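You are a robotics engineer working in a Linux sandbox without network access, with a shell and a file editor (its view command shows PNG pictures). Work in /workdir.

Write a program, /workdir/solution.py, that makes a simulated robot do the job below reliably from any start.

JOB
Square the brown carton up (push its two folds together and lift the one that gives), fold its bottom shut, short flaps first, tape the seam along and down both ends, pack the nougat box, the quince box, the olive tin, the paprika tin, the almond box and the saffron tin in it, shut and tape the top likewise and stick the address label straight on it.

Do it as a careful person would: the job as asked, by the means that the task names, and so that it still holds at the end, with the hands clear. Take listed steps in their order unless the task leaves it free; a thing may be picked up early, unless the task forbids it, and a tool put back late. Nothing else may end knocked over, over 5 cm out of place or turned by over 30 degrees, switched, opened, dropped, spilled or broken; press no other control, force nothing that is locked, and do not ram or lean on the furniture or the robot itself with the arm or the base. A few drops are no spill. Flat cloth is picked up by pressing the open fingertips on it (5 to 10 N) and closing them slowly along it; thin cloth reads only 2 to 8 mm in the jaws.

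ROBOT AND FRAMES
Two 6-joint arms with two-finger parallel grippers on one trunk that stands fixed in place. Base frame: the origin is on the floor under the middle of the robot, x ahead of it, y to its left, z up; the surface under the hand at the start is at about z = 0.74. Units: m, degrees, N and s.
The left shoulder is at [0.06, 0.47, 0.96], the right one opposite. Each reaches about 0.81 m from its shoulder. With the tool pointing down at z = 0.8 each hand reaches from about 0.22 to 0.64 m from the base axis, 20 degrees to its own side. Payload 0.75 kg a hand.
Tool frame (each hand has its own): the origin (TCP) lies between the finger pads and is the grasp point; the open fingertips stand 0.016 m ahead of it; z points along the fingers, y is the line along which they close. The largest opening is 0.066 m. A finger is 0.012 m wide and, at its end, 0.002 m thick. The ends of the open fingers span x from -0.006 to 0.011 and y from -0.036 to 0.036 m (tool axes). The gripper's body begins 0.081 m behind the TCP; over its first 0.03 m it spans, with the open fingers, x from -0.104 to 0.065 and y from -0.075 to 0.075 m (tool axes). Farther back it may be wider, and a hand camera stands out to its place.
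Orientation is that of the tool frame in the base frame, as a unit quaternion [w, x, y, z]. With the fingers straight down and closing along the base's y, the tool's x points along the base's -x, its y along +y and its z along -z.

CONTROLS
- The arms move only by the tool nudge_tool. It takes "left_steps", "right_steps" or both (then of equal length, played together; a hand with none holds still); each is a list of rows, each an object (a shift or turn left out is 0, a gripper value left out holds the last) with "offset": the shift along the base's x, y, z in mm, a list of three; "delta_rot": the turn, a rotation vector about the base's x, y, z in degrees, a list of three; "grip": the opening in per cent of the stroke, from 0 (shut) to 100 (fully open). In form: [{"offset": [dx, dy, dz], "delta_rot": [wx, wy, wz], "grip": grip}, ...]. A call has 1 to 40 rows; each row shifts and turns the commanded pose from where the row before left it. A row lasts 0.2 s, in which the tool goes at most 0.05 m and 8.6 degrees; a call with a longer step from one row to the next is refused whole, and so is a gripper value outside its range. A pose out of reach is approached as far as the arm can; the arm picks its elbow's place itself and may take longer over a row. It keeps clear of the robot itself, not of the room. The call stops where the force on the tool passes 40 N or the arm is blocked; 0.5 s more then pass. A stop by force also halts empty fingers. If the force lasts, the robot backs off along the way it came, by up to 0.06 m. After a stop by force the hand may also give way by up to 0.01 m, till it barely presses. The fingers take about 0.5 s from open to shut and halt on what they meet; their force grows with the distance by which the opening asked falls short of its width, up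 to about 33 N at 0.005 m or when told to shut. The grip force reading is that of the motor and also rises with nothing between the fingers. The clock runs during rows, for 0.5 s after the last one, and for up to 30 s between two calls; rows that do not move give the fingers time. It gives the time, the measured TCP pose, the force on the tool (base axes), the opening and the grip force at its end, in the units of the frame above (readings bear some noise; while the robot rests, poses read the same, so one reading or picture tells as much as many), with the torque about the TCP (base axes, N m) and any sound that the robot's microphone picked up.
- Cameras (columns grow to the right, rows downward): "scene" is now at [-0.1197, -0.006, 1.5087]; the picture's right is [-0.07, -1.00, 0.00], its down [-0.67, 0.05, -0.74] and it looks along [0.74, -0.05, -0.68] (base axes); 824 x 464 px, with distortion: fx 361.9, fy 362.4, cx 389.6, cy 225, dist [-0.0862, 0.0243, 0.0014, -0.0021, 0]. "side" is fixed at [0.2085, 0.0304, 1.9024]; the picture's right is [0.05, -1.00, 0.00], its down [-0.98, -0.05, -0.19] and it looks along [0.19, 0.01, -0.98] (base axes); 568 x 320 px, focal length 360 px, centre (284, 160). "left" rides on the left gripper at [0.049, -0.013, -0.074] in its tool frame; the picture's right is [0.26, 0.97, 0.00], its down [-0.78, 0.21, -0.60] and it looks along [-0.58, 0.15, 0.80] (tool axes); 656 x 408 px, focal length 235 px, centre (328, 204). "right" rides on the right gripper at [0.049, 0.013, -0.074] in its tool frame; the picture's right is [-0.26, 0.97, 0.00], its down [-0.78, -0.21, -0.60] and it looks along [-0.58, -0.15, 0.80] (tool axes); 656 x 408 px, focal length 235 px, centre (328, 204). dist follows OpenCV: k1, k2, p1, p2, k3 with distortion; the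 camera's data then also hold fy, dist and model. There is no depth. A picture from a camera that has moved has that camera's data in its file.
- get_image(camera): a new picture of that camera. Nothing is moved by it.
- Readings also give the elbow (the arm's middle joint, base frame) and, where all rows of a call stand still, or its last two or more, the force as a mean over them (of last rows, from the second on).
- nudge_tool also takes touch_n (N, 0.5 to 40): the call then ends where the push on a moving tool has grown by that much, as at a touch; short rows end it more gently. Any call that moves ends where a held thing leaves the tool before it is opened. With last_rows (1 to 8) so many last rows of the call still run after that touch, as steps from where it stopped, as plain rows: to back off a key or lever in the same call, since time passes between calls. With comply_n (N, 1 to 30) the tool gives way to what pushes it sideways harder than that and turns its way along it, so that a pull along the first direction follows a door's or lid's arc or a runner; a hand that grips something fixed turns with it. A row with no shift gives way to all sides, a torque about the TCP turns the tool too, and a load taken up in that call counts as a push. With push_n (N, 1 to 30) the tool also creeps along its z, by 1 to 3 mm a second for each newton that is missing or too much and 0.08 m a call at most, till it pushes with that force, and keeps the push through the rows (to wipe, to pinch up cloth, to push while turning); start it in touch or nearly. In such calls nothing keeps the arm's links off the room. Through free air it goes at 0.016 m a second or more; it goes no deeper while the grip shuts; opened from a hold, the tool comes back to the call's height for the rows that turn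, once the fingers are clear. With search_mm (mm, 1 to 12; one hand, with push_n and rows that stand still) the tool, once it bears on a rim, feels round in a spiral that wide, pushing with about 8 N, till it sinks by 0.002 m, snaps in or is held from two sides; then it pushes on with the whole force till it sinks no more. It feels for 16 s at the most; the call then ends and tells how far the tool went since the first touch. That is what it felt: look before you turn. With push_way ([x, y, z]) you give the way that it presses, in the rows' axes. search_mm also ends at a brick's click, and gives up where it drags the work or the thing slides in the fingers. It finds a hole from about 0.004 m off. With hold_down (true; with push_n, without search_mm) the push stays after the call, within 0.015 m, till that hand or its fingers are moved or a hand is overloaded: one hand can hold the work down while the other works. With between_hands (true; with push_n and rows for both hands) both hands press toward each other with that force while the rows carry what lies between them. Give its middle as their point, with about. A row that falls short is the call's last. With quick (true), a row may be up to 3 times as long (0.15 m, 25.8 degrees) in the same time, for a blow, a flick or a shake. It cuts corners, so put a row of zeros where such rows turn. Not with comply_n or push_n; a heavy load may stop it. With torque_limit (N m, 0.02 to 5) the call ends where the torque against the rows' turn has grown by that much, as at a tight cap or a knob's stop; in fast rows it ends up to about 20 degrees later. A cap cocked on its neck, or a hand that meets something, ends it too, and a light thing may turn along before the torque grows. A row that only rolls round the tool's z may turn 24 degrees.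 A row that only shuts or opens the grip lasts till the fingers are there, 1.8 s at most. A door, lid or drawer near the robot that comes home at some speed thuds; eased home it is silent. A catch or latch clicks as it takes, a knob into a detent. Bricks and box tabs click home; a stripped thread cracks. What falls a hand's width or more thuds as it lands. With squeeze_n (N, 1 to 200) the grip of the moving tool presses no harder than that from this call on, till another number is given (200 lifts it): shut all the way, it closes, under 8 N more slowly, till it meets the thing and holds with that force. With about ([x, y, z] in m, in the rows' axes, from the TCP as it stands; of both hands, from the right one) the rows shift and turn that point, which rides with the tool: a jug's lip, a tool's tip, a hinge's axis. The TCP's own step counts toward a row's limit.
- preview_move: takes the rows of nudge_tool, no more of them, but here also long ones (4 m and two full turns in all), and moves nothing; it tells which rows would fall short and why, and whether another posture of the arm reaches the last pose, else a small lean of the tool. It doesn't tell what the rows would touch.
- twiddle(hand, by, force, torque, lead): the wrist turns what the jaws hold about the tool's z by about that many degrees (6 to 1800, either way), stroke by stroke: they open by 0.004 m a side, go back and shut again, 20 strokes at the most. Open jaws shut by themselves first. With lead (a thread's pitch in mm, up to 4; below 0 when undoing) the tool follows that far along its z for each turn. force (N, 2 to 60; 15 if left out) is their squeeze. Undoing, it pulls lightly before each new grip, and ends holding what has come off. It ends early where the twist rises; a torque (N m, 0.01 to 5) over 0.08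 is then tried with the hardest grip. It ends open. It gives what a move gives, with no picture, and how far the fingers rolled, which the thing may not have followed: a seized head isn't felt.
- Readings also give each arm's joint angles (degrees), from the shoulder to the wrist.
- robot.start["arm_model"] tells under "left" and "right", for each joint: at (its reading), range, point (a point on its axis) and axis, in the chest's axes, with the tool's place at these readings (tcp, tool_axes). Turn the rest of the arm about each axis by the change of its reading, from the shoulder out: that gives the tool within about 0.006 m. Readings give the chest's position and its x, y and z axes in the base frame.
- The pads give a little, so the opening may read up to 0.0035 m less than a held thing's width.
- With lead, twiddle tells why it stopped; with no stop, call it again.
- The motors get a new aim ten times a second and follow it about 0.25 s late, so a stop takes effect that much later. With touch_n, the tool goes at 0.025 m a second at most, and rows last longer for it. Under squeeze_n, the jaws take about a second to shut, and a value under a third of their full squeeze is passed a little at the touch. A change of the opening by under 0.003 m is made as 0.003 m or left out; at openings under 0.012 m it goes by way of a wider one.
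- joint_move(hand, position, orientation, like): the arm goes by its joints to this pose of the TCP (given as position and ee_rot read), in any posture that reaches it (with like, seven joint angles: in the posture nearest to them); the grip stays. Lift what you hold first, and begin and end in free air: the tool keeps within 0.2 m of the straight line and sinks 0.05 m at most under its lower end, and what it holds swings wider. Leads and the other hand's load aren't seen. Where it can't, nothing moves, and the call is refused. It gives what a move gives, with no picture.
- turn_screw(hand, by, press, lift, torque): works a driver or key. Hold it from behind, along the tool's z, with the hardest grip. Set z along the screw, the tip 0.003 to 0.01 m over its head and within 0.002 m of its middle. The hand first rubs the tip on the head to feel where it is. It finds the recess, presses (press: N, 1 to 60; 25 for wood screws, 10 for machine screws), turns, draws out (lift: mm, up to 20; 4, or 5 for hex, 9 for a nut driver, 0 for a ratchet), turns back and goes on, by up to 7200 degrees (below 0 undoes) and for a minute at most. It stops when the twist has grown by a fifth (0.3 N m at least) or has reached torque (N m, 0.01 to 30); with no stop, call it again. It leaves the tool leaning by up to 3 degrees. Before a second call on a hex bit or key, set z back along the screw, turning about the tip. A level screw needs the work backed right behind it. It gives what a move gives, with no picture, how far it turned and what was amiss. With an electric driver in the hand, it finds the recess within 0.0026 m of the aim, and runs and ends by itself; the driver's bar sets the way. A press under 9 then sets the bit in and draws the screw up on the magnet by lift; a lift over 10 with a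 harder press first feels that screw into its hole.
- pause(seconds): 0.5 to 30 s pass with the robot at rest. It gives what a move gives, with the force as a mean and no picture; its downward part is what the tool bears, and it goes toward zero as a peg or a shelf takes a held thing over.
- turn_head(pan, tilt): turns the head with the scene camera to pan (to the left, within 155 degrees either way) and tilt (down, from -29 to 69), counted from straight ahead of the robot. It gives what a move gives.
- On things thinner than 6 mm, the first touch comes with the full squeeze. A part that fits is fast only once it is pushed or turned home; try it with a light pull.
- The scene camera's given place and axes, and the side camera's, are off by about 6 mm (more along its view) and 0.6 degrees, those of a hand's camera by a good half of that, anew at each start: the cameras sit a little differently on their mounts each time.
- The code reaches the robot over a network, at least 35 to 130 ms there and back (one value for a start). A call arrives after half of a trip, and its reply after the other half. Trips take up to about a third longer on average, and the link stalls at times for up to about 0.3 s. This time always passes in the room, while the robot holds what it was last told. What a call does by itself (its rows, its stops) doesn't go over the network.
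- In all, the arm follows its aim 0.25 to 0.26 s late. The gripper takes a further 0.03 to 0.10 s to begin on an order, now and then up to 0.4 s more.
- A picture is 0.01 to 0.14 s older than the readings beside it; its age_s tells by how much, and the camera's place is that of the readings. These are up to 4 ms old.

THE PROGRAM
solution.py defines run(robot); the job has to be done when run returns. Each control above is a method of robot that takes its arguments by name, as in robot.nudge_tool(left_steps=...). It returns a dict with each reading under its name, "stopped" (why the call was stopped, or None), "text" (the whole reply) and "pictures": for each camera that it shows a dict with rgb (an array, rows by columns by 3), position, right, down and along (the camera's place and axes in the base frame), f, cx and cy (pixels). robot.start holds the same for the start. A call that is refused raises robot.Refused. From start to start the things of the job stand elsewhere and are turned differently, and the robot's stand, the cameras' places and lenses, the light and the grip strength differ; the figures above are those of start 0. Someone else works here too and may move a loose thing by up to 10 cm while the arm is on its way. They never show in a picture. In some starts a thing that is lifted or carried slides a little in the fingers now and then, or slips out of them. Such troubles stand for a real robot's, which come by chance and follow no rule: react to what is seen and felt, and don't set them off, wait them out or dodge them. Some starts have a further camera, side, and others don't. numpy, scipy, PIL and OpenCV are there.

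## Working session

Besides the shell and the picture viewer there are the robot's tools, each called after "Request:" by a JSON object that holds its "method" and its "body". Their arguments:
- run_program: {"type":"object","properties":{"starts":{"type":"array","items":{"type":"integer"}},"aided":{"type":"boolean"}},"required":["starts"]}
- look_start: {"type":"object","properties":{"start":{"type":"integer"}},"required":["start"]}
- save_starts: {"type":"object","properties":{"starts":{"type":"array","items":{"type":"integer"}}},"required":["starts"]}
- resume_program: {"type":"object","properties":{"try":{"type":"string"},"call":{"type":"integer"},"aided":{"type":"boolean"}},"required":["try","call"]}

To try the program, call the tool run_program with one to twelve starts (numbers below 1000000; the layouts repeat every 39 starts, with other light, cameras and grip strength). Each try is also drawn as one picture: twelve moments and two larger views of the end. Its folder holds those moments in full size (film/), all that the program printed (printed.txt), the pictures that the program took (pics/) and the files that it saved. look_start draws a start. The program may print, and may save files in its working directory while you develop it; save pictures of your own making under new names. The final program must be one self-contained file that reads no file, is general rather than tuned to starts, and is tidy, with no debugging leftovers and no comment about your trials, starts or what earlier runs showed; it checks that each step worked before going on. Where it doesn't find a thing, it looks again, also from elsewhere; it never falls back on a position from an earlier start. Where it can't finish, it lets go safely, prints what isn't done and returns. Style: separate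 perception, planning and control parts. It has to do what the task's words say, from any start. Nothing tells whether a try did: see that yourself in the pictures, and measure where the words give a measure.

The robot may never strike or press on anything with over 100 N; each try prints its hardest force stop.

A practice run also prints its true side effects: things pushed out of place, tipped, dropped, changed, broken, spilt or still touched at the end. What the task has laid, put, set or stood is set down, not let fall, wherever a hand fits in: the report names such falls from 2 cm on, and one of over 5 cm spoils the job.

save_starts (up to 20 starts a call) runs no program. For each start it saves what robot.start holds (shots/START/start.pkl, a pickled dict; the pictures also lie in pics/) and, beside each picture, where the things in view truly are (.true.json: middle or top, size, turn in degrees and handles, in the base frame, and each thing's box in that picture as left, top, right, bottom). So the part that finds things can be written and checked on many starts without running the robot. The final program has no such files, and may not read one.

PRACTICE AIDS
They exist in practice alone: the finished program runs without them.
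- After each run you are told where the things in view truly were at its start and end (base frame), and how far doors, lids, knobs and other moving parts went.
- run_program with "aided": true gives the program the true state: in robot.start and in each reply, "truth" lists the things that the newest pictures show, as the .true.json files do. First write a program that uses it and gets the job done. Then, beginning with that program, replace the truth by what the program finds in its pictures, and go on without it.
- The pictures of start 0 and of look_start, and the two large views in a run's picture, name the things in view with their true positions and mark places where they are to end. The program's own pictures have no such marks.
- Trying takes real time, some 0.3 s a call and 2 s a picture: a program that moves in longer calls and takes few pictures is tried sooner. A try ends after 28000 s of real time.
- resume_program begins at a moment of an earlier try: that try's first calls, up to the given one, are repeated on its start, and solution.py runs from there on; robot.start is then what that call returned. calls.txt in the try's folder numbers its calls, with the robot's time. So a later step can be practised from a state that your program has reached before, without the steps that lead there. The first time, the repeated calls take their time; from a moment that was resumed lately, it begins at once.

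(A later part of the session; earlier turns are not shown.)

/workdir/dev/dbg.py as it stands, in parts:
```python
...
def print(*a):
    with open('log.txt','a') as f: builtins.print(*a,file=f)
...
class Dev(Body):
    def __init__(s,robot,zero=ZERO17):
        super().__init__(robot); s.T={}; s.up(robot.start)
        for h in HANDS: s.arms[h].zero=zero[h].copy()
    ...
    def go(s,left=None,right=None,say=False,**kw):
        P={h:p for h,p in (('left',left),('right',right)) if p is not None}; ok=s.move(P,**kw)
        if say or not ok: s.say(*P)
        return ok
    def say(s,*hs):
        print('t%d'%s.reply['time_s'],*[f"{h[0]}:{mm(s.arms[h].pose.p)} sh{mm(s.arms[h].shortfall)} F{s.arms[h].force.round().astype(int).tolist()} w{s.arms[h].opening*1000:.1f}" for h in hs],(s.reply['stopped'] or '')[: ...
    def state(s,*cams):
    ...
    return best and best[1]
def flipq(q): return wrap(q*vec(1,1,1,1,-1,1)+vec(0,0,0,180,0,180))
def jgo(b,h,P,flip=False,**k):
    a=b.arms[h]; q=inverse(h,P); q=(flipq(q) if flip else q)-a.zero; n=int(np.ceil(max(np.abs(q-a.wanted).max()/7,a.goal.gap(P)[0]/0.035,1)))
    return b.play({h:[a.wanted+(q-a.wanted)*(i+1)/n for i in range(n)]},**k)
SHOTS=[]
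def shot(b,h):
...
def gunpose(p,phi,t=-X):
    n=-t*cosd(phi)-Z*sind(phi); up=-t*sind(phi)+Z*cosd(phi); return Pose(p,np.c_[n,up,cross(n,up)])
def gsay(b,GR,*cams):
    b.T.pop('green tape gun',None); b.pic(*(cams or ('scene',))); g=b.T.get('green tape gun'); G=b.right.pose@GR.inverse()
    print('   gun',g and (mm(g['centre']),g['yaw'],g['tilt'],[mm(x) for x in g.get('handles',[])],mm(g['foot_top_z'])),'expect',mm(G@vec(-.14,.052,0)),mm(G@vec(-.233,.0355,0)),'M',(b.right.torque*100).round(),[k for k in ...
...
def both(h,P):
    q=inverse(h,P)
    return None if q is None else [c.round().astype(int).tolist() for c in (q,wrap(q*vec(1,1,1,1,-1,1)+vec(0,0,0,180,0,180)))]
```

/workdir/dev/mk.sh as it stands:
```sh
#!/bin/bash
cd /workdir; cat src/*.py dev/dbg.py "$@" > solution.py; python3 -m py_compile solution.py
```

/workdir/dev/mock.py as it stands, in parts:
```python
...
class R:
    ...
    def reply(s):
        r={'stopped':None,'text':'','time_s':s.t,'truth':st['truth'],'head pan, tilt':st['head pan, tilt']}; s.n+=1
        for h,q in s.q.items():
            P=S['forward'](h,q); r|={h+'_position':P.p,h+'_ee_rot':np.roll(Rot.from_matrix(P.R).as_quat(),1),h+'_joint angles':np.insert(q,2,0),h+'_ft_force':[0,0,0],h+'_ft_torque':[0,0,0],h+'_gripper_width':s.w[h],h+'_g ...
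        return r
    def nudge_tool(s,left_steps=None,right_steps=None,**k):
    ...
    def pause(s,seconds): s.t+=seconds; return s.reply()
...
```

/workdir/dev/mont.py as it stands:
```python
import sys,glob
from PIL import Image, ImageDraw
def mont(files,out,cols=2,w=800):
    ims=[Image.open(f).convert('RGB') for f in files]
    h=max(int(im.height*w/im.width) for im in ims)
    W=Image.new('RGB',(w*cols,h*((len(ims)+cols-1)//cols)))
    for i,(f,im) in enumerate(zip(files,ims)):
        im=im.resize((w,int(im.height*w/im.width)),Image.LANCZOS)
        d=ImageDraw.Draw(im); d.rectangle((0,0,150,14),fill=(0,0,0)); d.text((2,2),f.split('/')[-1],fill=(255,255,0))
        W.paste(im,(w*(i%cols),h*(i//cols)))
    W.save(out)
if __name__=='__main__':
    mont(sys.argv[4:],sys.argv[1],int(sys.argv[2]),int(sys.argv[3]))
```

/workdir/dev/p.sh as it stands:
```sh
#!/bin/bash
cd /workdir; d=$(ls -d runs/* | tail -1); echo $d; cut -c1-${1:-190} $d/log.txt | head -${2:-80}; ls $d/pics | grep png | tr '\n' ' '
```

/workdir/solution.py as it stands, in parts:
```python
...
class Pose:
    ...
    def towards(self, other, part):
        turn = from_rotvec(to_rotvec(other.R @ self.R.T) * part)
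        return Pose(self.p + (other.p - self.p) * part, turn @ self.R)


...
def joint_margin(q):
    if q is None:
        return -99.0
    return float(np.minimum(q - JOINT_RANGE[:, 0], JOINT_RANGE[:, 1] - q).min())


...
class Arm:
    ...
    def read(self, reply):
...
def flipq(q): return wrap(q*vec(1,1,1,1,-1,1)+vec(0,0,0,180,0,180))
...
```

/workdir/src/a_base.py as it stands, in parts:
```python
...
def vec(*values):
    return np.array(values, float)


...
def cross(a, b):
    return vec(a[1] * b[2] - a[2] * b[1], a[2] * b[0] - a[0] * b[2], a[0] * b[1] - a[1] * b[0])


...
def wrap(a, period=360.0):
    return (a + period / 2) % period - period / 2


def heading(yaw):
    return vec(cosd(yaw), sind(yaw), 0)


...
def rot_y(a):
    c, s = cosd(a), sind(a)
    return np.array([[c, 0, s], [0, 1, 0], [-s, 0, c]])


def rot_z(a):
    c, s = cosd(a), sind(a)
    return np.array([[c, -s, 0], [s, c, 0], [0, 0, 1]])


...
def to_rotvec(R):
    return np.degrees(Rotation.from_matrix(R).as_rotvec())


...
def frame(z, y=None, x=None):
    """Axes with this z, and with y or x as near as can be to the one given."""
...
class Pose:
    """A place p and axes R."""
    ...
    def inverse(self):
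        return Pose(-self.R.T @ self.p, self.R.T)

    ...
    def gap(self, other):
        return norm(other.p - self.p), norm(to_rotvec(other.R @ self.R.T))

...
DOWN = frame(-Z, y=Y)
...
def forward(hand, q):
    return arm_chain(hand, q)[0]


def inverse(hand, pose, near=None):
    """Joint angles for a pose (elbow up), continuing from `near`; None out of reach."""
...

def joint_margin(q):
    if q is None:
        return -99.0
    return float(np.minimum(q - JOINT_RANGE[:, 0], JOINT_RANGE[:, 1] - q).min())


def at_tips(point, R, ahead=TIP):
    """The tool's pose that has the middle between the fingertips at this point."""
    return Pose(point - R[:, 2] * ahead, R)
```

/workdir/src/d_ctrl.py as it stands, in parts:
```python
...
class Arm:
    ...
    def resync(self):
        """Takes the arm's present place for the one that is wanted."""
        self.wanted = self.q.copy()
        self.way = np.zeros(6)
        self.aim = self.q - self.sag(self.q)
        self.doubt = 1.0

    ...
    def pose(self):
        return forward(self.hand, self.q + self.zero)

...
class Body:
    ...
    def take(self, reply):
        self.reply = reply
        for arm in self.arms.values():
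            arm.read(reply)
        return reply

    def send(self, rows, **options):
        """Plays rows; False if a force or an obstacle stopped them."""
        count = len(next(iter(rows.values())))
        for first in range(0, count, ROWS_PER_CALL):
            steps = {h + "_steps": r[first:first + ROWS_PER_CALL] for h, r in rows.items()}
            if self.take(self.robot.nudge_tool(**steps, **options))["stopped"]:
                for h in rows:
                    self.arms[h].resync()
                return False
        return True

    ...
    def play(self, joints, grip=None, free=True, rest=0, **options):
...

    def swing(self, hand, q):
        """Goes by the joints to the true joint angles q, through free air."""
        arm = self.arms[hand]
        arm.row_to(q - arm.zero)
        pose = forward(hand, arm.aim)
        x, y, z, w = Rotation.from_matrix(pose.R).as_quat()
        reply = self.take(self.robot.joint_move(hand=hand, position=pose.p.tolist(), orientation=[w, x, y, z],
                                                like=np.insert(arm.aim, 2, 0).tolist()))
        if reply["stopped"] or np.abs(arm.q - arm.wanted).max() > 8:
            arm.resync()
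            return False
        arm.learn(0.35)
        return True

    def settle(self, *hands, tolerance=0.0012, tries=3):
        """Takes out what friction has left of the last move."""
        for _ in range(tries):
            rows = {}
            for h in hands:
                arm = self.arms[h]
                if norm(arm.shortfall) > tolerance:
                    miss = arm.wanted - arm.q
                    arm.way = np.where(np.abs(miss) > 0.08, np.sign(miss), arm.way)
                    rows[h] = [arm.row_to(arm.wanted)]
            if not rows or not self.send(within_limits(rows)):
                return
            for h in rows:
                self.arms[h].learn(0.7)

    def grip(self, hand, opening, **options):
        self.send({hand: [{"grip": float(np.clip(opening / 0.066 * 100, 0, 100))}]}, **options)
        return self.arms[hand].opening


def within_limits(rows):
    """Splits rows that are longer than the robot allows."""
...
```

```bash
cd /workdir; cat > tmp/e.py <<'E'
def run(robot):
    b=Dev(robot); x,z,beta=-.038,-.004,42; GR=Pose(vec(x-.14,.0355,z),rot_y(-beta)@DOWN)
    b.take(robot.pause(seconds=.5)); b.right.resync(); b.left.resync()
    p=vec(.48,-.03,.7645); t=heading(195); q0=b.right.q.copy(); print(q0)
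    a=b.right; q1=inverse('right',gunpose(p+Z*.1,45,t)@GR)
    for n in (15,30):
        Q=[q0+(q1-q0)*i/n for i in range(n+1)]; P=[forward('right',q) for q in Q]
        rows=[{"offset": ((new.p - old.p) * 1000).tolist(), "delta_rot": to_rotvec(new.R @ old.R.T).tolist()} for old,new in zip(P,P[1:])]
        r=robot.preview_move(right_steps=within_limits({'r':rows})['r']); print(r['text'][:700],[k for k in r])
    jgo(b,'right',gunpose(p+Z*.1,45,t)@GR,free=False); print(b.right.q,b.right.wanted,b.reply['text'][:500],[k for k in b.reply if not k.startswith(('left','right_'))])
E
sed -i 's/def __init__(s,robot,zero=ZERO17):/def __init__(s,robot,zero=ZERO17):\n        if "left_position" not in robot.start: robot.start=robot.pause(seconds=.5)/' dev/dbg.py; dev/mk.sh tmp/e.py
```

```text
(no output)
```

Request:
{"method": "resume_program", "body": {"try": "028_start17", "call": 22}}

```text
start 17: the program ran to its end; ended at 34 s after 4 calls; force stops 0; side effects: pc gun is still touched; parcel left is still touched; picture: runs/029_start17/film.png
truly, at the start (base frame, m): brown carton middle [0.406, 0.068, 0.742], turned -90.0 degrees; nougat box middle [0.415, 0.449, 0.762], turned 79.0 degrees; brown carton inside top [0.363, 0.068, 0.813], turned -90.0 degrees; quince box middle [0.484, 0.383, 0.767], turned 79.0 degrees; olive tin middle [0.503, 0.485, 0.765], turned 79.0 degrees; paprika tin middle [0.56, 0.358, 0.77], turned 79.0 degrees; almond box middle [0.582, 0.469, 0.768], turned 79.0 degrees; saffron tin middle [0.634, 0.401, 0.762], turned 79.0 degrees; address label middle [0.437, -0.415, 0.815], turned -90.0 degrees; brown carton back bottom flap middle [0.322, -0.072, 0.751], turned to 0.0 degrees (shut 90.0, open 0.0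); brown carton front bottom flap middle [0.322, 0.068, 0.742], turned to 0.0 degrees (shut 90.0, open 0.0); brown carton left bottom flap middle [0.326, 0.103, 0.748], turned to 0.0 degrees (shut 90.0, open 0.0); brown carton back wall middle [0.405, -0.072, 0.751], turned to 178.0 degrees (shut 90.0, open 0.0); brown carton left wall middle [0.406, 0.103, 0.748], turned to 2.0 degrees (shut 90.0, open 0.0); goods board middle [0.513, 0.43, 0.745], turned 79.0 degrees; brown carton back top flap middle [0.489, -0.072, 0.751], turned to 0.0 degrees (shut 90.0, open 0.0)
truly, at the end (base frame, m): brown carton middle [0.4, 0.127, 0.742], turned -94.0 degrees; nougat box middle [0.415, 0.449, 0.762], turned 79.0 degrees; brown carton inside top [0.358, 0.13, 0.813], turned -94.0 degrees; quince box middle [0.484, 0.383, 0.767], turned 79.0 degrees; olive tin middle [0.503, 0.485, 0.765], turned 79.0 degrees; paprika tin middle [0.56, 0.358, 0.77], turned 79.0 degrees; almond box middle [0.582, 0.469, 0.768], turned 79.0 degrees; saffron tin middle [0.634, 0.401, 0.762], turned 79.0 degrees; address label middle [0.437, -0.415, 0.815], turned -90.0 degrees; brown carton left wall middle [0.402, 0.162, 0.748], turned to 2.0 degrees (shut 90.0, open 0.0); green tape gun middle [0.461, -0.111, 0.97], turned -4.0 degrees; brown carton left bottom flap middle [0.322, 0.167, 0.748], turned to 0.0 degrees (shut 90.0, open 0.0); brown carton left top flap middle [0.481, 0.157, 0.748], turned to 0.0 degrees (shut 90.0, open 0.0); brown carton front bottom flap middle [0.316, 0.132, 0.742], turned to 0.0 degrees (shut 90.0, open 0.0); brown carton front top flap middle [0.483, 0.122, 0.742], turned to 0.0 degrees (shut 90.0, open 0.0); brown carton back wall middle [0.391, -0.013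, 0.751], turned to 178.0 degrees (shut 90.0, open 0.0)
truly, parts that move: brown carton back bottom flap turns from 90 (shut) to 0 (open) degrees: 0 at the start, 0 to 0 on the way, 0 at the end; brown carton front bottom flap turns from 90 (shut) to 0 (open) degrees: 0 at the start, 0 to 0 on the way, 0 at the end; brown carton left bottom flap turns from 90 (shut) to 0 (open) degrees: 0 at the start, 0 to 0 on the way, 0 at the end; brown carton back wall turns from 90 (shut) to 0 (open) degrees: 178 at the start, 178 to 178 on the way, 178 at the end; brown carton left wall turns from 90 (shut) to 0 (open) degrees: 2 at the start, 2 to 2 on the way, 2 at the end; brown carton back top flap turns from 90 (shut) to 0 (open) degrees: 0 at the start, 0 to 0 on the way, 0 at the end; brown carton right wall turns from 90 (shut) to 0 (open) degrees: 2 at the start, 2 to 2 on the way, 2 at the end; brown carton left top flap turns from 90 (shut) to 0 (open) degrees: 0 at the start, 0 to 0 on the way, 0 at the end
```

```bash
cd /workdir; dev/p.sh 600
```

```text
runs/029_start17
[ 46.   -0.5 135.6 111.4 -31.4 -80.7]
right hand would fall short: row 9, 10, 11, 12, 13, 14, 15 (row 9: the arm can't take that pose from this posture; short by 0.003 m and 1.0 degrees; another posture of the arm reaches the last pose) ['stopped', 'text', 'right hand would fall short', 'pictures']
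right hand would fall short: row 18, 19, 21, 26, 30 (row 18: the arm can't take that pose from this posture; short by 0.004 m and 2.0 degrees; another posture of the arm reaches the last pose) ['stopped', 'text', 'right hand would fall short', 'pictures']
[ 45.7   5.2 119.1 106.7  -0.4 -27.7] [ 44.4   8.2 109.6  78.7  25.1  31.6] time_s: 33.6
left_position: [0.398, 0.1754, 0.769]
left_ee_rot: [0.194, 0.682, 0.678, -0.194]
left_ft_force: [-4.8, 5.7, 17.1]
left_ft_torque: [0.13, 0.65, -0.13]
left_gripper_width: 0.066
left_grip_force: 0.0
left_joint angles: [29.2, 32.4, 0.0, 111.6, 57.7, 33.1, -110.0]
left_elbow: [0.2442, 0.3671, 1.181]
right_position: [0.4097, -0.114, 0.9711]
right_ee_rot: [0.219, 0.255, 0.847, 0.412]
right_ft_force: [-2.3, -3.6, -2.0]
right_ft_torque: [-0.12, 0.26, -0.03]
right_gripper_width: 0.0216
right ['stopped', 'text', 'time_s', 'right hand out of reach, approached as far as the arm can', "right joints allow a turn about the tool's z of", 'chest position', 'chest axes', 'head pan, tilt', 'pictures']ls: cannot access 'runs/029_start17/pics': No such file or directory
```

```bash
cd /workdir; cat > tmp/f.py <<'E'
exec(open('solution.py').read().split('def run(')[0]); print=builtins.print
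def path(C,az,ztop):
    t=heading(az); A=C-t*.108+Z*ztop; B=C+t*.108+Z*ztop; r=.012
    W=[(A-t*r-Z*.04,75),(A-t*r,70),(A+Z*r,65),((A+B)/2+Z*r,55),(B+Z*r,40),(B+t*r,35),(B+t*r-Z*.045,25),(B+t*r-Z*.045,60)]
    P=[gunpose(p,f,t) for p,f in W]
    return [a.towards(b,k/4) for a,b in zip(P,P[1:]) for k in range(5)]
def score(h,GR,C,az):
    o=[]
    for zt in (.84,.91):
        best=-99
        for fl in (0,1):
            P=path(C,az,zt); q=inverse(h,P[0]@GR)
            if q is None: break
            q=flipq(q) if fl else q; m=99
            for G in P:
                q=inverse(h,G@GR,q)
                if q is None: m=-99; break
                m=min(m,joint_margin(q),abs(q[4]),q[2]-25)
            best=max(best,m)
        o.append(best)
    return min(o)
for h,azs in (('right',range(100,230,10)),('left',range(20,150,10))):
  print(h,'            ',' '.join('%3d'%a for a in azs))
  for beta in (0,15,25,35):
    GR=Pose(vec(-.178,.0355,-.004),rot_y(-beta)@DOWN)
    for C in (vec(.38,-.06,0),vec(.38,0,0),vec(.38,.06,0),vec(.44,0,0)):
      print('%2d'%beta,str(C[:2]*100).ljust(12),' '.join(('%3d'%s if (s:=score(h,GR,C,az))>0 else '  .') for az in azs))
E
python3 tmp/f.py
```

```text
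right              100 110 120 130 140 150 160 170 180 190 200 210 220
 0 [38. -6.]      .   .  10  10   .   .   .   .   9  24  16   5   .
 0 [38.  0.]      .   .   .   9   .   .   .   .   6  18   7   .   .
 0 [38.  6.]      .   .   .   .   7   .   .   .   4   9   .   .   .
 0 [44.  0.]      .   .   .   8   .   .   .   .  15   .   .   .   .
15 [38. -6.]      .   .   1  14   .   .   .   .   .   6  16   8   .
15 [38.  0.]      .   .   .   0   4   .   .   .   .   2  11   .   .
15 [38.  6.]      .   .   .   .   1   .   .   .   .   0   .   .   .
15 [44.  0.]      .   .   .   0   .   .   .   .   .   .   .   .   .
25 [38. -6.]      .   .   .   9   .   .   .   .   .   .  13   8   .
25 [38.  0.]      .   .   .   .   3   .   .   .   .   .   7   .   .
25 [38.  6.]      .   .   .   .   .   .   .   .   .   .   .   .   .
25 [44.  0.]      .   .   .   .   .   .   .   .   .   .   .   .   .
35 [38. -6.]      .   .   .   2   .   .   .   .   .   .   .   5   .
35 [38.  0.]      .   .   .   .   3   .   .   .   .   .   .   .   .
35 [38.  6.]      .   .   .   .   .   .   .   .   .   .   .   .   .
35 [44.  0.]      .   .   .   .   .   .   .   .   .   .   .   .   .
left               20  30  40  50  60  70  80  90 100 110 120 130 140
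 0 [38. -6.]      5   .   .   .   0  11   .   .   .   .   .   .   .
 0 [38.  0.]     11   .   .   .   .   9  17   4   .   .   .   .   .
 0 [38.  6.]     14   2   .   .   .   .  18  21  13   .   .   .   .
 0 [44.  0.]      .   7   .   .   .   3  13   .   .   .   .   .   .
15 [38. -6.]      .   .   .   .   .   .   .   .   .   .   .   .   .
15 [38.  0.]      3   .   .   .   .   .   6   6   .   .   .   .   .
15 [38.  6.]      8  10   .   .   .   .   .  17  17   .   .   .   .
15 [44.  0.]      .   5   .   .   .   .   .   .   .   .   .   .   .
25 [38. -6.]      .   .   .   .   .   .   .   .   .   .   .   .   .
25 [38.  0.]      .   2   .   .   .   .   .   2   .   .   .   .   .
25 [38.  6.]      .   4   .   .   .   .   .   .  12   .   .   .   .
25 [44.  0.]      .   .   .   .   .   .   .   .   .   .   .   .   .
35 [38. -6.]      .   .   .   .   .   .   .   .   .   .   .   .   .
35 [38.  0.]      .   7   .   .   .   .   .   .   .   .   .   .   .
35 [38.  6.]      .   8   .   .   .   .   .   .   9   .   .   .   .
35 [44.  0.]      .   .   .   .   .   .   .   .   .   .   .   .   .
```

```bash
cd /workdir; python3 - <<'E'
import re
s=open('src/d_ctrl.py').read()
a=s.index('    def swing(self'); e=s.index('    def settle(self,')
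s=s[:a]+'''    def travel(self, targets, **options):
        """Goes by the joints to these true joint angles."""
        paths = {h: joint_path(h, self.arms[h].wanted, q - self.arms[h].zero) for h, q in targets.items()}
        count = max(map(len, paths.values()))
        return self.play({h: path + path[-1:] * (count - len(path)) for h, path in paths.items()}, **options)

'''+s[e:]
s=s.replace('''            if self.take(self.robot.nudge_tool(**steps, **options))["stopped"]:
''','''            reply = self.take(self.robot.nudge_tool(**steps, **options))
            if reply["stopped"] or any("out of reach" in key for key in reply):
''')
open('src/d_ctrl.py','w').write(s)
s=open('src/a_base.py').read()
s=s.replace('''def joint_margin(q):''','''def flip(q):
    """The wrist's other posture for the same pose."""
    return wrap(q * vec(1, 1, 1, 1, -1, 1) + vec(0, 0, 0, 180, 0, 180))


def joint_path(hand, start, end):
    """Even steps by the joints. The wrist passes through straight with nothing else turning."""
    stops = [start, end]
    if start[4] * end[4] < 0:
        middle = start + (end - start) * np.clip(start[4] / (start[4] - end[4]), 0.3, 0.7)
        stops[1:1] = [np.r_[middle[:4], np.sign(start[4]) * bend, middle[5]] for bend in (9, -9)]
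    path = []
    for a, b in zip(stops, stops[1:]):
        marks = [forward(hand, a + (b - a) * k / 4) for k in range(5)]
        longest = max(max(np.array(m.gap(n)) / (0.036, 6.5)) for m, n in zip(marks, marks[1:]))
        count = int(np.ceil(max(4 * longest, np.abs(b - a).max() / 9, 1e-6)))
        path += [a + (b - a) * (k + 1) / count for k in range(count)]
    return path


def joint_margin(q):''')
open('src/a_base.py','w').write(s)
s=open('dev/dbg.py').read()
a=s.index('def flipq'); e=s.index('SHOTS=[]')
s=s[:a]+'''def jgo(b,h,P,fl=False,**k):
    q=inverse(h,P); ok=b.travel({h:flip(q) if fl else q},**k)
    if not ok: print('!! jgo',b.arms[h].q,q,[k for k in b.reply if 'reach' in k],b.reply['stopped'])
    return ok
'''+s[e:]
s=s.replace("(s.reply['stopped'] or '')[:90]","(s.reply['stopped'] or '')[:90],*[k[:25] for k in s.reply if 'reach' in k]")
open('dev/dbg.py','w').write(s)
E
cat > tmp/e.py <<'E'
def run(robot):
    b=Dev(robot); g={'centre':[0.424,-0.265,0.769],'yaw':0.}
    C=vec(.392,.134,.74); u=heading(-94); v=cross(Z,u)
    x,z,beta=-.036,-.003,25
    G=Pose(vec(*g['centre'][:2],0.769),rot_z(g['yaw']))@Pose(vec(.14,-.052,0),np.eye(3)); GR=Pose(vec(x-.14,.0355,z),rot_y(-beta)@DOWN); P=G@GR; back=-P.R[:,2]
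    RL=frame(vec(0,-.5,-.87),y=X)
    if RL[1,0]<0: RL=RL@rot_z(180)
    L=at_tips(C+0.05*u-0.08*v+Z*0.012,RL)
    print(both('right',P))
    b.go(L+Z*0.06); jgo(b,'right',P+back*0.06+Z*.1,True); b.go(right=P+back*0.06,grip={'right':0.036},say=True); b.go(L+Z*.01,P+back*0.03); b.go(right=P); b.settle('right'); print(b.grip('right',0))
    b.go(left=L-Z*0.003,free=False,say=True)
    b.go(right=P+Z*0.14,step=0.02,free=False); gsay(b,GR)
    p=vec(.49,-.02,.7645); t=heading(197)
    jgo(b,'right',gunpose(p+Z*.1,45,t)@GR,free=False); b.go(right=gunpose(p+Z*.03,45,t)@GR,free=False,say=True); gsay(b,GR,'scene','right'); print(b.right.q)
    for dz in (.01,0,-.005,-.01):
        b.go(right=gunpose(p+Z*dz,45,t)@GR,free=False,say=True); print((b.right.torque*100).round())
    gsay(b,GR,'scene','right')
    for i in range(1,6):
        b.go(right=gunpose(p-Z*.01+t*.03*i,45,t)@GR,free=False,step=.008,say=True); print((b.right.torque*100).round())
    gsay(b,GR,'scene','right','left')
    print([t for k,t in b.T.items() if 'tape' in k])
E
dev/mk.sh tmp/e.py; python3 dev/mock.py | tail -1; head -1 /tmp/mock/log.txt
```

```text
mock ok 22 calls 35 s []
[[38, 23, 130, -66, 17, 100], [38, 23, 130, 114, -17, -80]]
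```

Request:
{"method": "resume_program", "body": {"try": "019_start17", "call": 10, "aided": true}}

```text
start 17: the program ran to its end; ended at 49 s after 30 calls; force stops 0; side effects: pc gun is still touched; parcel back bottom is still touched; picture: runs/030_start17/film.png
truly, at the start (base frame, m): brown carton middle [0.406, 0.068, 0.742], turned -90.0 degrees; nougat box middle [0.415, 0.449, 0.762], turned 79.0 degrees; brown carton inside top [0.363, 0.068, 0.813], turned -90.0 degrees; quince box middle [0.484, 0.383, 0.767], turned 79.0 degrees; olive tin middle [0.503, 0.485, 0.765], turned 79.0 degrees; paprika tin middle [0.56, 0.358, 0.77], turned 79.0 degrees; almond box middle [0.582, 0.469, 0.768], turned 79.0 degrees; saffron tin middle [0.634, 0.401, 0.762], turned 79.0 degrees; address label middle [0.437, -0.415, 0.815], turned -90.0 degrees; brown carton back bottom flap middle [0.322, -0.072, 0.751], turned to 0.0 degrees (shut 90.0, open 0.0); brown carton front bottom flap middle [0.322, 0.068, 0.742], turned to 0.0 degrees (shut 90.0, open 0.0); brown carton left bottom flap middle [0.326, 0.103, 0.748], turned to 0.0 degrees (shut 90.0, open 0.0); brown carton back wall middle [0.405, -0.072, 0.751], turned to 178.0 degrees (shut 90.0, open 0.0); brown carton left wall middle [0.406, 0.103, 0.748], turned to 2.0 degrees (shut 90.0, open 0.0); goods board middle [0.513, 0.43, 0.745], turned 79.0 degrees; brown carton back top flap middle [0.489, -0.072, 0.751], turned to 0.0 degrees (shut 90.0, open 0.0)
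truly, at the end (base frame, m): nougat box middle [0.415, 0.449, 0.762], turned 79.0 degrees; brown carton inside top [0.354, 0.13, 0.813], turned -94.0 degrees; quince box middle [0.484, 0.383, 0.767], turned 79.0 degrees; olive tin middle [0.503, 0.485, 0.765], turned 79.0 degrees; paprika tin middle [0.56, 0.358, 0.77], turned 79.0 degrees; almond box middle [0.582, 0.469, 0.768], turned 79.0 degrees; saffron tin middle [0.634, 0.401, 0.762], turned 79.0 degrees; address label middle [0.437, -0.415, 0.815], turned -90.0 degrees; brown carton front bottom flap middle [0.312, 0.133, 0.742], turned to 0.0 degrees (shut 90.0, open 0.0); green tape gun middle [0.287, -0.076, 0.897], turned 35.0 degrees; brown carton left bottom flap middle [0.318, 0.167, 0.748], turned to 0.0 degrees (shut 90.0, open 0.0); brown carton back bottom flap middle [0.303, -0.007, 0.75], turned to 0.6 degrees (shut 90.0, open 0.0); brown carton left wall middle [0.398, 0.162, 0.748], turned to 2.0 degrees (shut 90.0, open 0.0); brown carton back wall middle [0.387, -0.012, 0.751], turned to 178.0 degrees (shut 90.0, open 0.0); brown carton right wall middle [0.385, -0.048, 0.744], turned to 2.0 degrees (shut 90.0, open 0.0); brown carton front top flap middle [0.479, 0.122, 0.742], turned to 0.0 degrees (shut 90.0, open 0.0)
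truly, parts that move: brown carton back bottom flap turns from 90 (shut) to 0 (open) degrees: 0 at the start, 0 to 0.6 on the way, 0.6 at the end; brown carton front bottom flap turns from 90 (shut) to 0 (open) degrees: 0 at the start, 0 to 0 on the way, 0 at the end; brown carton left bottom flap turns from 90 (shut) to 0 (open) degrees: 0 at the start, 0 to 0 on the way, 0 at the end; brown carton back wall turns from 90 (shut) to 0 (open) degrees: 178 at the start, 178 to 178 on the way, 178 at the end; brown carton left wall turns from 90 (shut) to 0 (open) degrees: 2 at the start, 2 to 2 on the way, 2 at the end; brown carton back top flap turns from 90 (shut) to 0 (open) degrees: 0 at the start, 0 to 0 on the way, 0 at the end; brown carton right wall turns from 90 (shut) to 0 (open) degrees: 2 at the start, 2 to 2 on the way, 2 at the end; brown carton left top flap turns from 90 (shut) to 0 (open) degrees: 0 at the start, 0 to 0 on the way, 0 at the end
```

```bash
cd /workdir; dev/p.sh 230; d=$(ls -d runs/* | tail -1)/pics; python3 dev/mont.py tmp/a.png 2 700 $(ls $d/*.png | tail -4)
```

```text
runs/030_start17
[[38, 23, 130, -66, 17, 100], [38, 23, 130, 114, -17, -80]]
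t23 r:[359, -281, 820] sh[4, -1, 0] F[1, 0, 1] w35.9  
0.0218
t29 l:[310, 93, 770] sh[-1, 4, -7] F[-4, 8, 17] w65.8  
   gun ([421, -267, 893], 0.0, 14, [[331, -285, 916]], [827, 960]) expect [421, -266, 903] [328, -283, 905] M [-4. 21.  1.] []
t37 r:[391, -50, 937] sh[3, 4, 7] F[1, 0, -2] w21.8  
   gun ([426, -35, 920], 35.0, 98, [[360, -76, 975]], [763, 1076]) expect [427, -42, 922] [354, -64, 978] M [-14.  19.  -8.] []
[ 36.6  25.4 108.1  98.5  50.2   2.7]
t38 r:[392, -50, 919] sh[2, 3, 5] F[1, 1, -3] w21.8  
[-18.  15.  -4.]
t39 r:[392, -48, 916] sh[2, 2, -2] F[-3, -2, 3] w21.8  
[ 16. -36.  -8.]
t40 r:[393, -48, 914] sh[2, 2, -5] F[-2, -3, 6] w21.8  
[ 19. -48.  -6.]
t41 r:[393, -48, 912] sh[1, 1, -8] F[-2, -1, 6] w21.8  
[ 27. -59.  -7.]
   gun ([428, -32, 898], 36.0, 99, [[361, -75, 948]], [744, 1051]) expect [430, -39, 899] [355, -63, 951] M [ 27. -59.  -7.] []
t43 r:[367, -56, 912] sh[-2, 1, -8] F[4, 2, 1] w21.8  
[ 29. -46.  -2.]
t44 r:[338, -64, 913] sh[-1, 0, -9] F[2, 2, 2] w21.8  
[ 22. -49.  -2.]
t45 r:[310, -72, 913] sh[-2, 0, -9] F[3, 1, 1] w21.8  
[ 23. -47.  -3.]
t47 r:[280, -81, 913] sh[-1, -1, -9] F[3, 2, 2] w21.8  
[ 26. -46.   1.]
t48 r:[252, -90, 912] sh[-1, 0, -8] F[3, 1, 1] w21.8  
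[ 25. -48.  -3.]
   gun ([287, -76, 897], 35.0, 99, [[219, -119, 947]], [745, 1050]) expect [288, -82, 900] [213, -105, 951] M [ 25. -48.  -3.] []
[{'name': 'green tape gun', 'centre': [0.287, -0.076, 0.897], 'size': [0.307, 0.125, 0.058], 'yaw': 35.0, 'tilt': 99, 'foot_top_z': [0.745, 1.05], 'handles': [[0.219, -0.119, 0.947]]}]
029_scene.png 033_scene.png 034_right.png 039_scene.png 040_right.png 047_scene.png 048_right.png 049_left.png 
```

View /workdir/tmp/a.png

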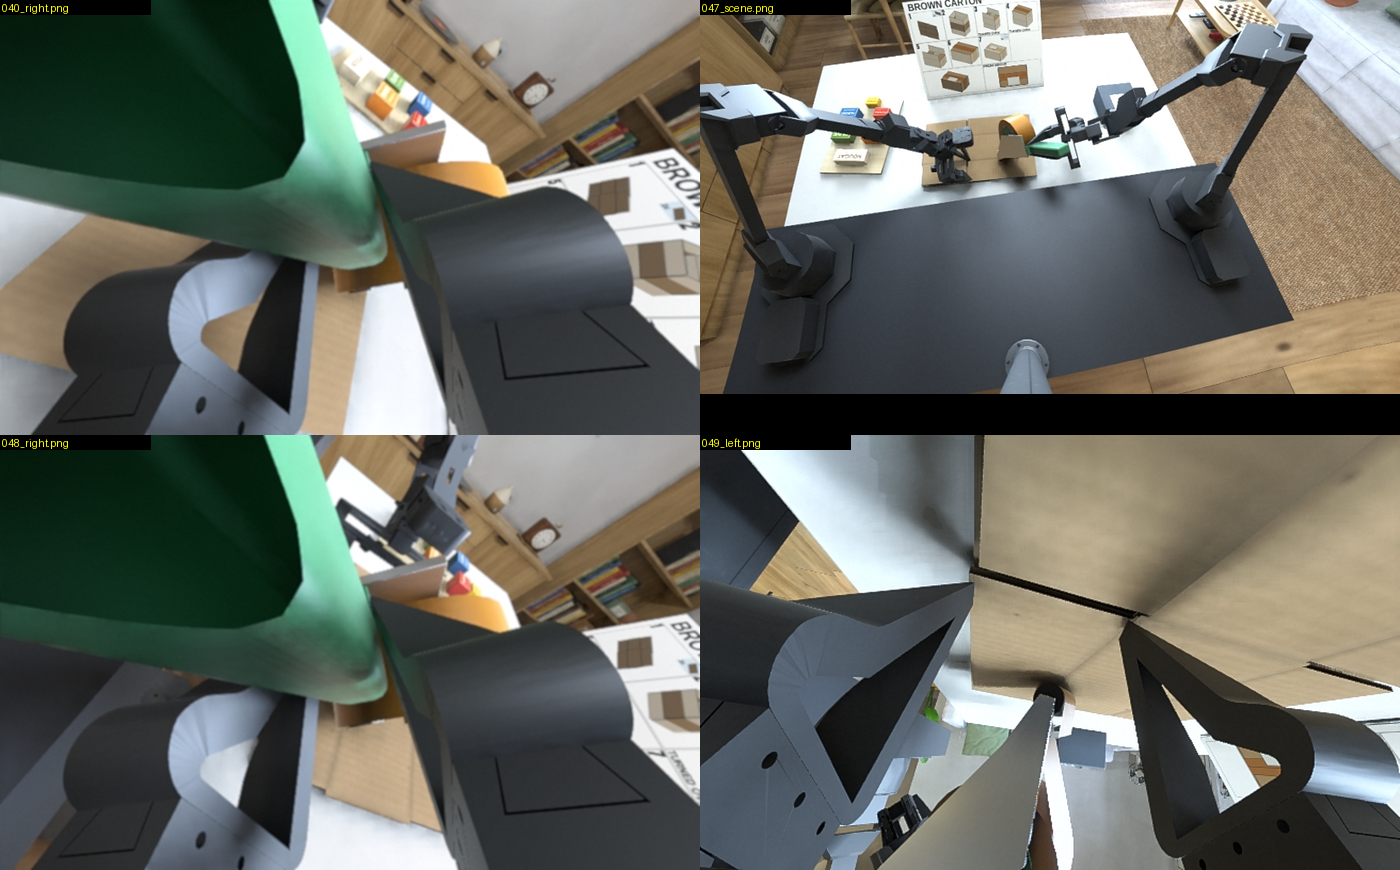

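```bash
cd /workdir; python3 - <<'E'
s=open('tmp/e.py').read()
s=s.replace("x,z,beta=-.036,-.003,25","x,z,beta=-.038,-.004,42").replace("C+0.05*u-0.08*v","C+0.03*u+0.03*v").replace("vec(.49,-.02,.7645); t=heading(197)","vec(.49,-.02,.7645); t=heading(195)").replace("gsay(b,GR,'scene','right')","gsay(b,GR,'scene','left')").replace("'scene','right','left'","'scene','left'")
s+="    b.go(right=b.right.goal+Z*.05,free=False,step=.008,say=True); gsay(b,GR,'scene','left')\n"
open('tmp/e.py','w').write(s)
E
dev/mk.sh tmp/e.py; python3 dev/mock.py | tail -1
```

```text
mock ok 23 calls 35 s []
```

Request:
{"method": "resume_program", "body": {"try": "019_start17", "call": 10, "aided": true}}

```text
start 17: the program ran to its end; ended at 48 s after 30 calls; force stops 0; side effects: pc gun is still touched; parcel left is still touched; picture: runs/031_start17/film.png
truly, at the start (base frame, m): brown carton middle [0.406, 0.068, 0.742], turned -90.0 degrees; nougat box middle [0.415, 0.449, 0.762], turned 79.0 degrees; brown carton inside top [0.363, 0.068, 0.813], turned -90.0 degrees; quince box middle [0.484, 0.383, 0.767], turned 79.0 degrees; olive tin middle [0.503, 0.485, 0.765], turned 79.0 degrees; paprika tin middle [0.56, 0.358, 0.77], turned 79.0 degrees; almond box middle [0.582, 0.469, 0.768], turned 79.0 degrees; saffron tin middle [0.634, 0.401, 0.762], turned 79.0 degrees; address label middle [0.437, -0.415, 0.815], turned -90.0 degrees; brown carton back bottom flap middle [0.322, -0.072, 0.751], turned to 0.0 degrees (shut 90.0, open 0.0); brown carton front bottom flap middle [0.322, 0.068, 0.742], turned to 0.0 degrees (shut 90.0, open 0.0); brown carton left bottom flap middle [0.326, 0.103, 0.748], turned to 0.0 degrees (shut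 90.0, open 0.0); brown carton back wall middle [0.405, -0.072, 0.751], turned to 178.0 degrees (shut 90.0, open 0.0); brown carton left wall middle [0.406, 0.103, 0.748], turned to 2.0 degrees (shut 90.0, open 0.0); goods board middle [0.513, 0.43, 0.745], turned 79.0 degrees; brown carton back top flap middle [0.489, -0.072, 0.751], turned to 0.0 degrees (shut 90.0, open 0.0)
truly, at the end (base frame, m): nougat box middle [0.415, 0.449, 0.762], turned 79.0 degrees; brown carton inside top [0.355, 0.132, 0.813], turned -94.0 degrees; quince box middle [0.484, 0.383, 0.767], turned 79.0 degrees; olive tin middle [0.503, 0.485, 0.765], turned 79.0 degrees; paprika tin middle [0.56, 0.358, 0.77], turned 79.0 degrees; almond box middle [0.582, 0.469, 0.768], turned 79.0 degrees; saffron tin middle [0.634, 0.401, 0.762], turned 79.0 degrees; address label middle [0.437, -0.415, 0.815], turned -90.0 degrees; brown carton left wall middle [0.399, 0.164, 0.748], turned to 2.0 degrees (shut 90.0, open 0.0); brown carton front top flap middle [0.481, 0.123, 0.742], turned to 0.0 degrees (shut 90.0, open 0.0); green tape gun middle [0.286, -0.082, 0.93], turned 8.0 degrees; brown carton left top flap middle [0.479, 0.159, 0.748], turned to 0.4 degrees (shut 90.0, open 0.0); brown carton front bottom flap middle [0.313, 0.134, 0.742], turned to 0.0 degrees (shut 90.0, open 0.0); brown carton left bottom flap middle [0.319, 0.169, 0.748], turned to 0.0 degrees (shut 90.0, open 0.0); brown carton back wall middle [0.388, -0.011, 0.751], turned to 178.0 degrees (shut 90.0, open 0.0); brown carton back top flap middle [0.471, -0.016, 0.75], turned to 0.5 degrees (shut 90.0, open 0.0)
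truly, parts that move: brown carton back bottom flap turns from 90 (shut) to 0 (open) degrees: 0 at the start, 0 to 0 on the way, 0 at the end; brown carton front bottom flap turns from 90 (shut) to 0 (open) degrees: 0 at the start, 0 to 0 on the way, 0 at the end; brown carton left bottom flap turns from 90 (shut) to 0 (open) degrees: 0 at the start, 0 to 0 on the way, 0 at the end; brown carton back wall turns from 90 (shut) to 0 (open) degrees: 178 at the start, 178 to 178 on the way, 178 at the end; brown carton left wall turns from 90 (shut) to 0 (open) degrees: 2 at the start, 2 to 2 on the way, 2 at the end; brown carton back top flap turns from 90 (shut) to 0 (open) degrees: 0 at the start, 0 to 0.6 on the way, 0.5 at the end; brown carton right wall turns from 90 (shut) to 0 (open) degrees: 2 at the start, 2 to 2 on the way, 2 at the end; brown carton left top flap turns from 90 (shut) to 0 (open) degrees: 0 at the start, 0 to 0.4 on the way, 0.4 at the end
```

```bash
cd /workdir; dev/p.sh 170 | grep -v '^\['; d=$(ls -d runs/* | tail -1)/pics; python3 dev/mont.py tmp/a.png 2 700 $(ls $d/*left.png | tail -3) $(ls $d/*scene.png | tail -1)
```

```text
runs/031_start17
t22 r:[343, -283, 810] sh[3, 2, -1] F[0, 0, 1] w35.9  
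0.0218
t26 l:[421, 107, 770] sh[-1, 3, -7] F[-6, 6, 13] w66.0  
   gun ([425, -272, 905], 0.0, 3, [[332, -289, 900]], [868, 941]) expect [422, -270, 904] [329, -286, 905] M [-5. 24.  2.] []
t34 r:[390, -44, 937] sh[2, 2, 9] F[1, 0, -2] w21.8  
   gun ([430, -41, 917], 9.0, 87, [[354, -55, 972]], [762, 1072]) expect [428, -38, 920] [354, -57, 977] M [-7. 26. -6.] []
t35 r:[391, -44, 919] sh[1, 1, 6] F[-2, 1, -1] w21.8  
t36 r:[391, -42, 916] sh[0, 0, -1] F[0, -1, 4] w21.8  
t37 r:[392, -41, 916] sh[0, -1, -5] F[-1, -2, 6] w21.8  
t37 r:[392, -40, 914] sh[-1, -3, -9] F[-1, 0, 7] w21.8  
   gun ([433, -37, 897], 10.0, 87, [[355, -52, 948]], [746, 1048]) expect [431, -33, 900] [355, -54, 952] M [ 11. -73.  -3.] []
t39 r:[364, -49, 914] sh[-2, -1, -9] F[2, 2, 1] w21.8  
t41 r:[335, -56, 915] sh[-2, -2, -9] F[3, 2, 1] w21.8  
t42 r:[305, -63, 915] sh[-1, -2, -9] F[3, 1, 2] w21.8  
t43 r:[276, -71, 915] sh[-1, -2, -10] F[3, 2, 2] w21.8  
t45 r:[248, -78, 915] sh[-2, -3, -9] F[3, 1, 2] w21.8  
   gun ([289, -77, 897], 10.0, 88, [[210, -92, 948]], [746, 1048]) expect [287, -71, 901] [211, -93, 952] M [ 22. -61.   0.] []
t47 r:[245, -82, 950] sh[2, 1, 6] F[1, 0, -6] w21.8  
   gun ([286, -82, 930], 8.0, 86, [[209, -94, 984]], [775, 1084]) expect [283, -76, 934] [209, -95, 989] M [ 0. 25.  5.] []
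027_scene.png 031_scene.png 032_left.png 037_scene.png 038_left.png 045_scene.png 046_left.png 048_scene.png 049_left.png 
```

View /workdir/tmp/a.png

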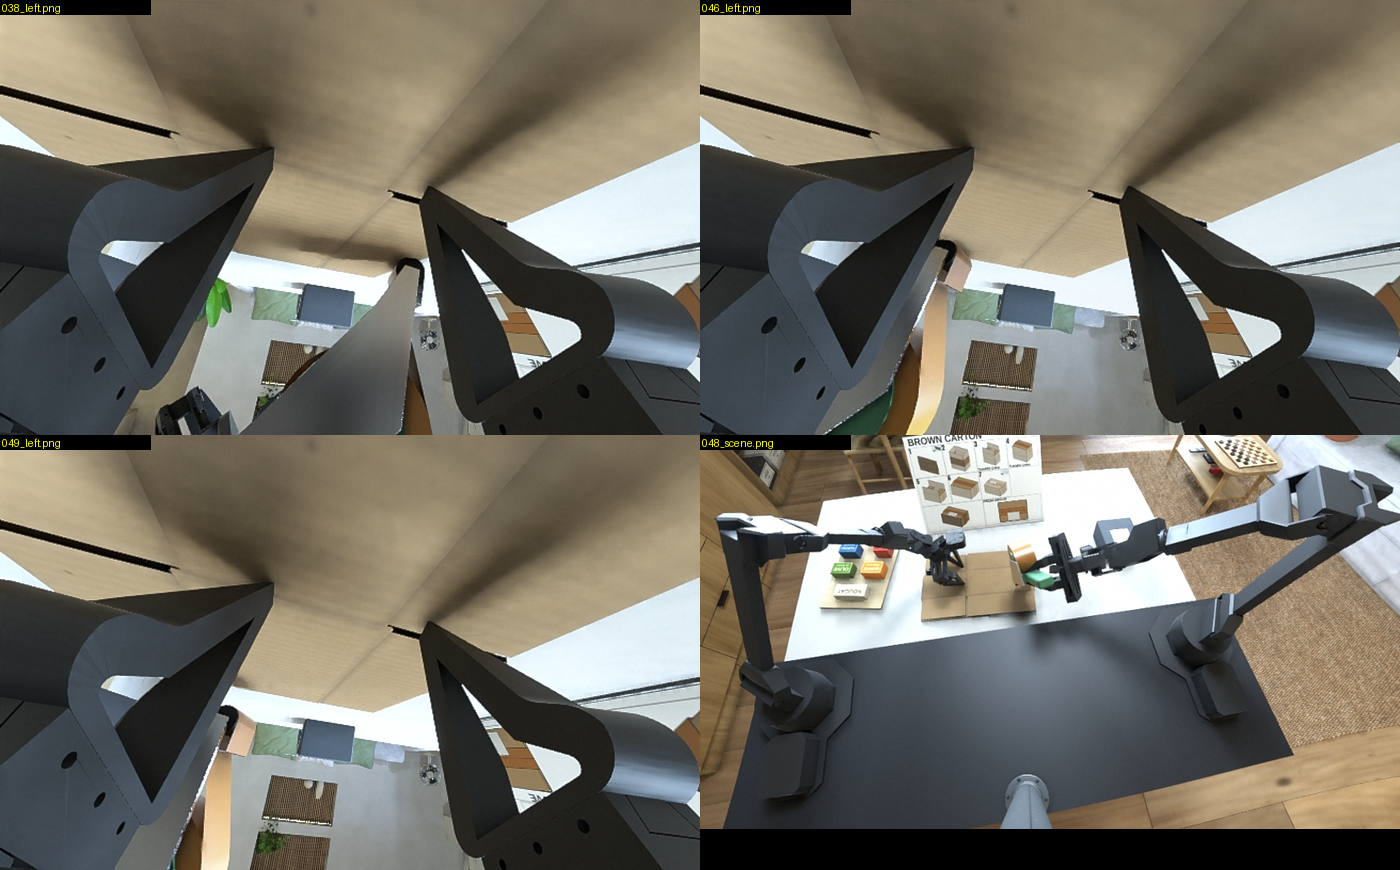

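```bash
cd /workdir; ls runs/02[2-4]*/pics/*.png | tr '\n' ' '; python3 - <<'E'
import cv2,numpy as np
a=cv2.imread('runs/031_start17/pics/049_left.png')[230:408,150:290]; b=cv2.imread('runs/031_start17/pics/038_left.png')[230:408,300:440]; c=cv2.imread('runs/031_start17/pics/032_left.png')[230:408,300:440]
cv2.imwrite('tmp/a.png',cv2.resize(np.hstack([a,b,c])[::-1,::-1],None,fx=3.3,fy=3.3,interpolation=cv2.INTER_CUBIC))
E
```

```text
runs/022_start17/pics/040_side.png runs/022_start17/pics/044_side.png runs/022_start17/pics/046_side.png runs/022_start17/pics/048_side.png runs/022_start17/pics/051_side.png runs/022_start17/pics/053_side.png runs/022_start17/pics/056_side.png runs/022_start17/pics/059_side.png runs/022_start17/pics/060_scene.png runs/023_start17/pics/017_side.png runs/023_start17/pics/018_side.png runs/024_start17/pics/021_right.png runs/024_start17/pics/025_right.png runs/024_start17/pics/030_right.png runs/024_start17/pics/035_right.png runs/024_start17/pics/040_right.png runs/024_start17/pics/045_right.png 
```

View /workdir/tmp/a.png

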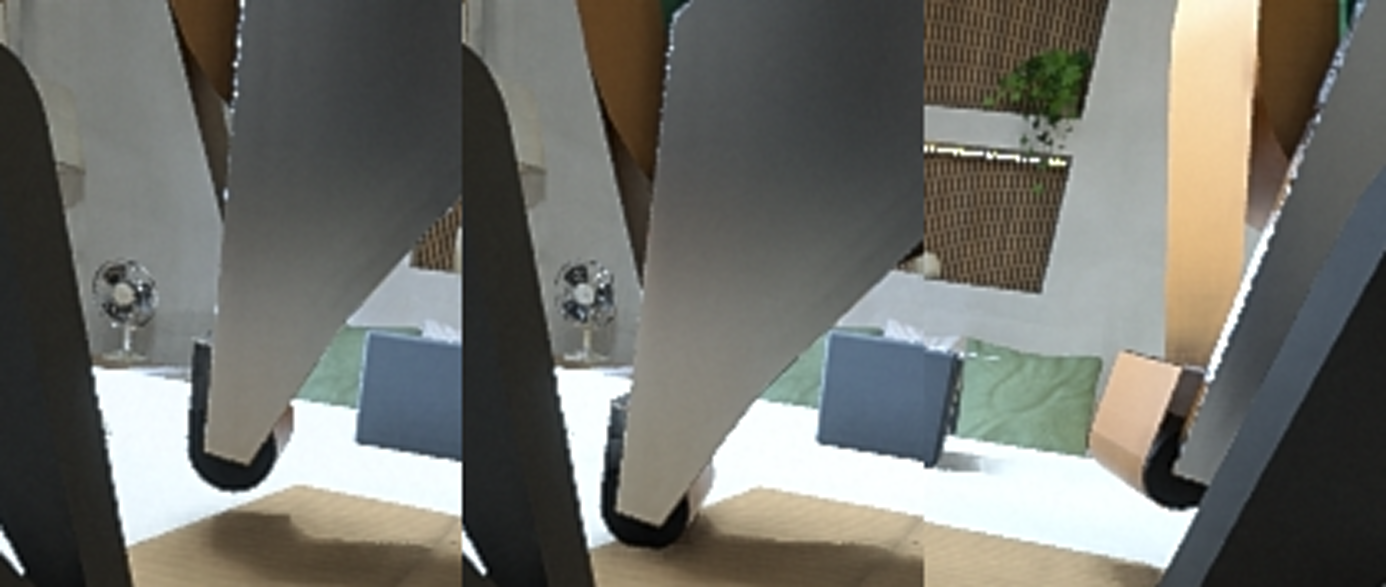

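```bash
cd /workdir; python3 dev/mont.py tmp/a.png 3 656 runs/024_start17/pics/*right.png
```

```text
(no output)
```

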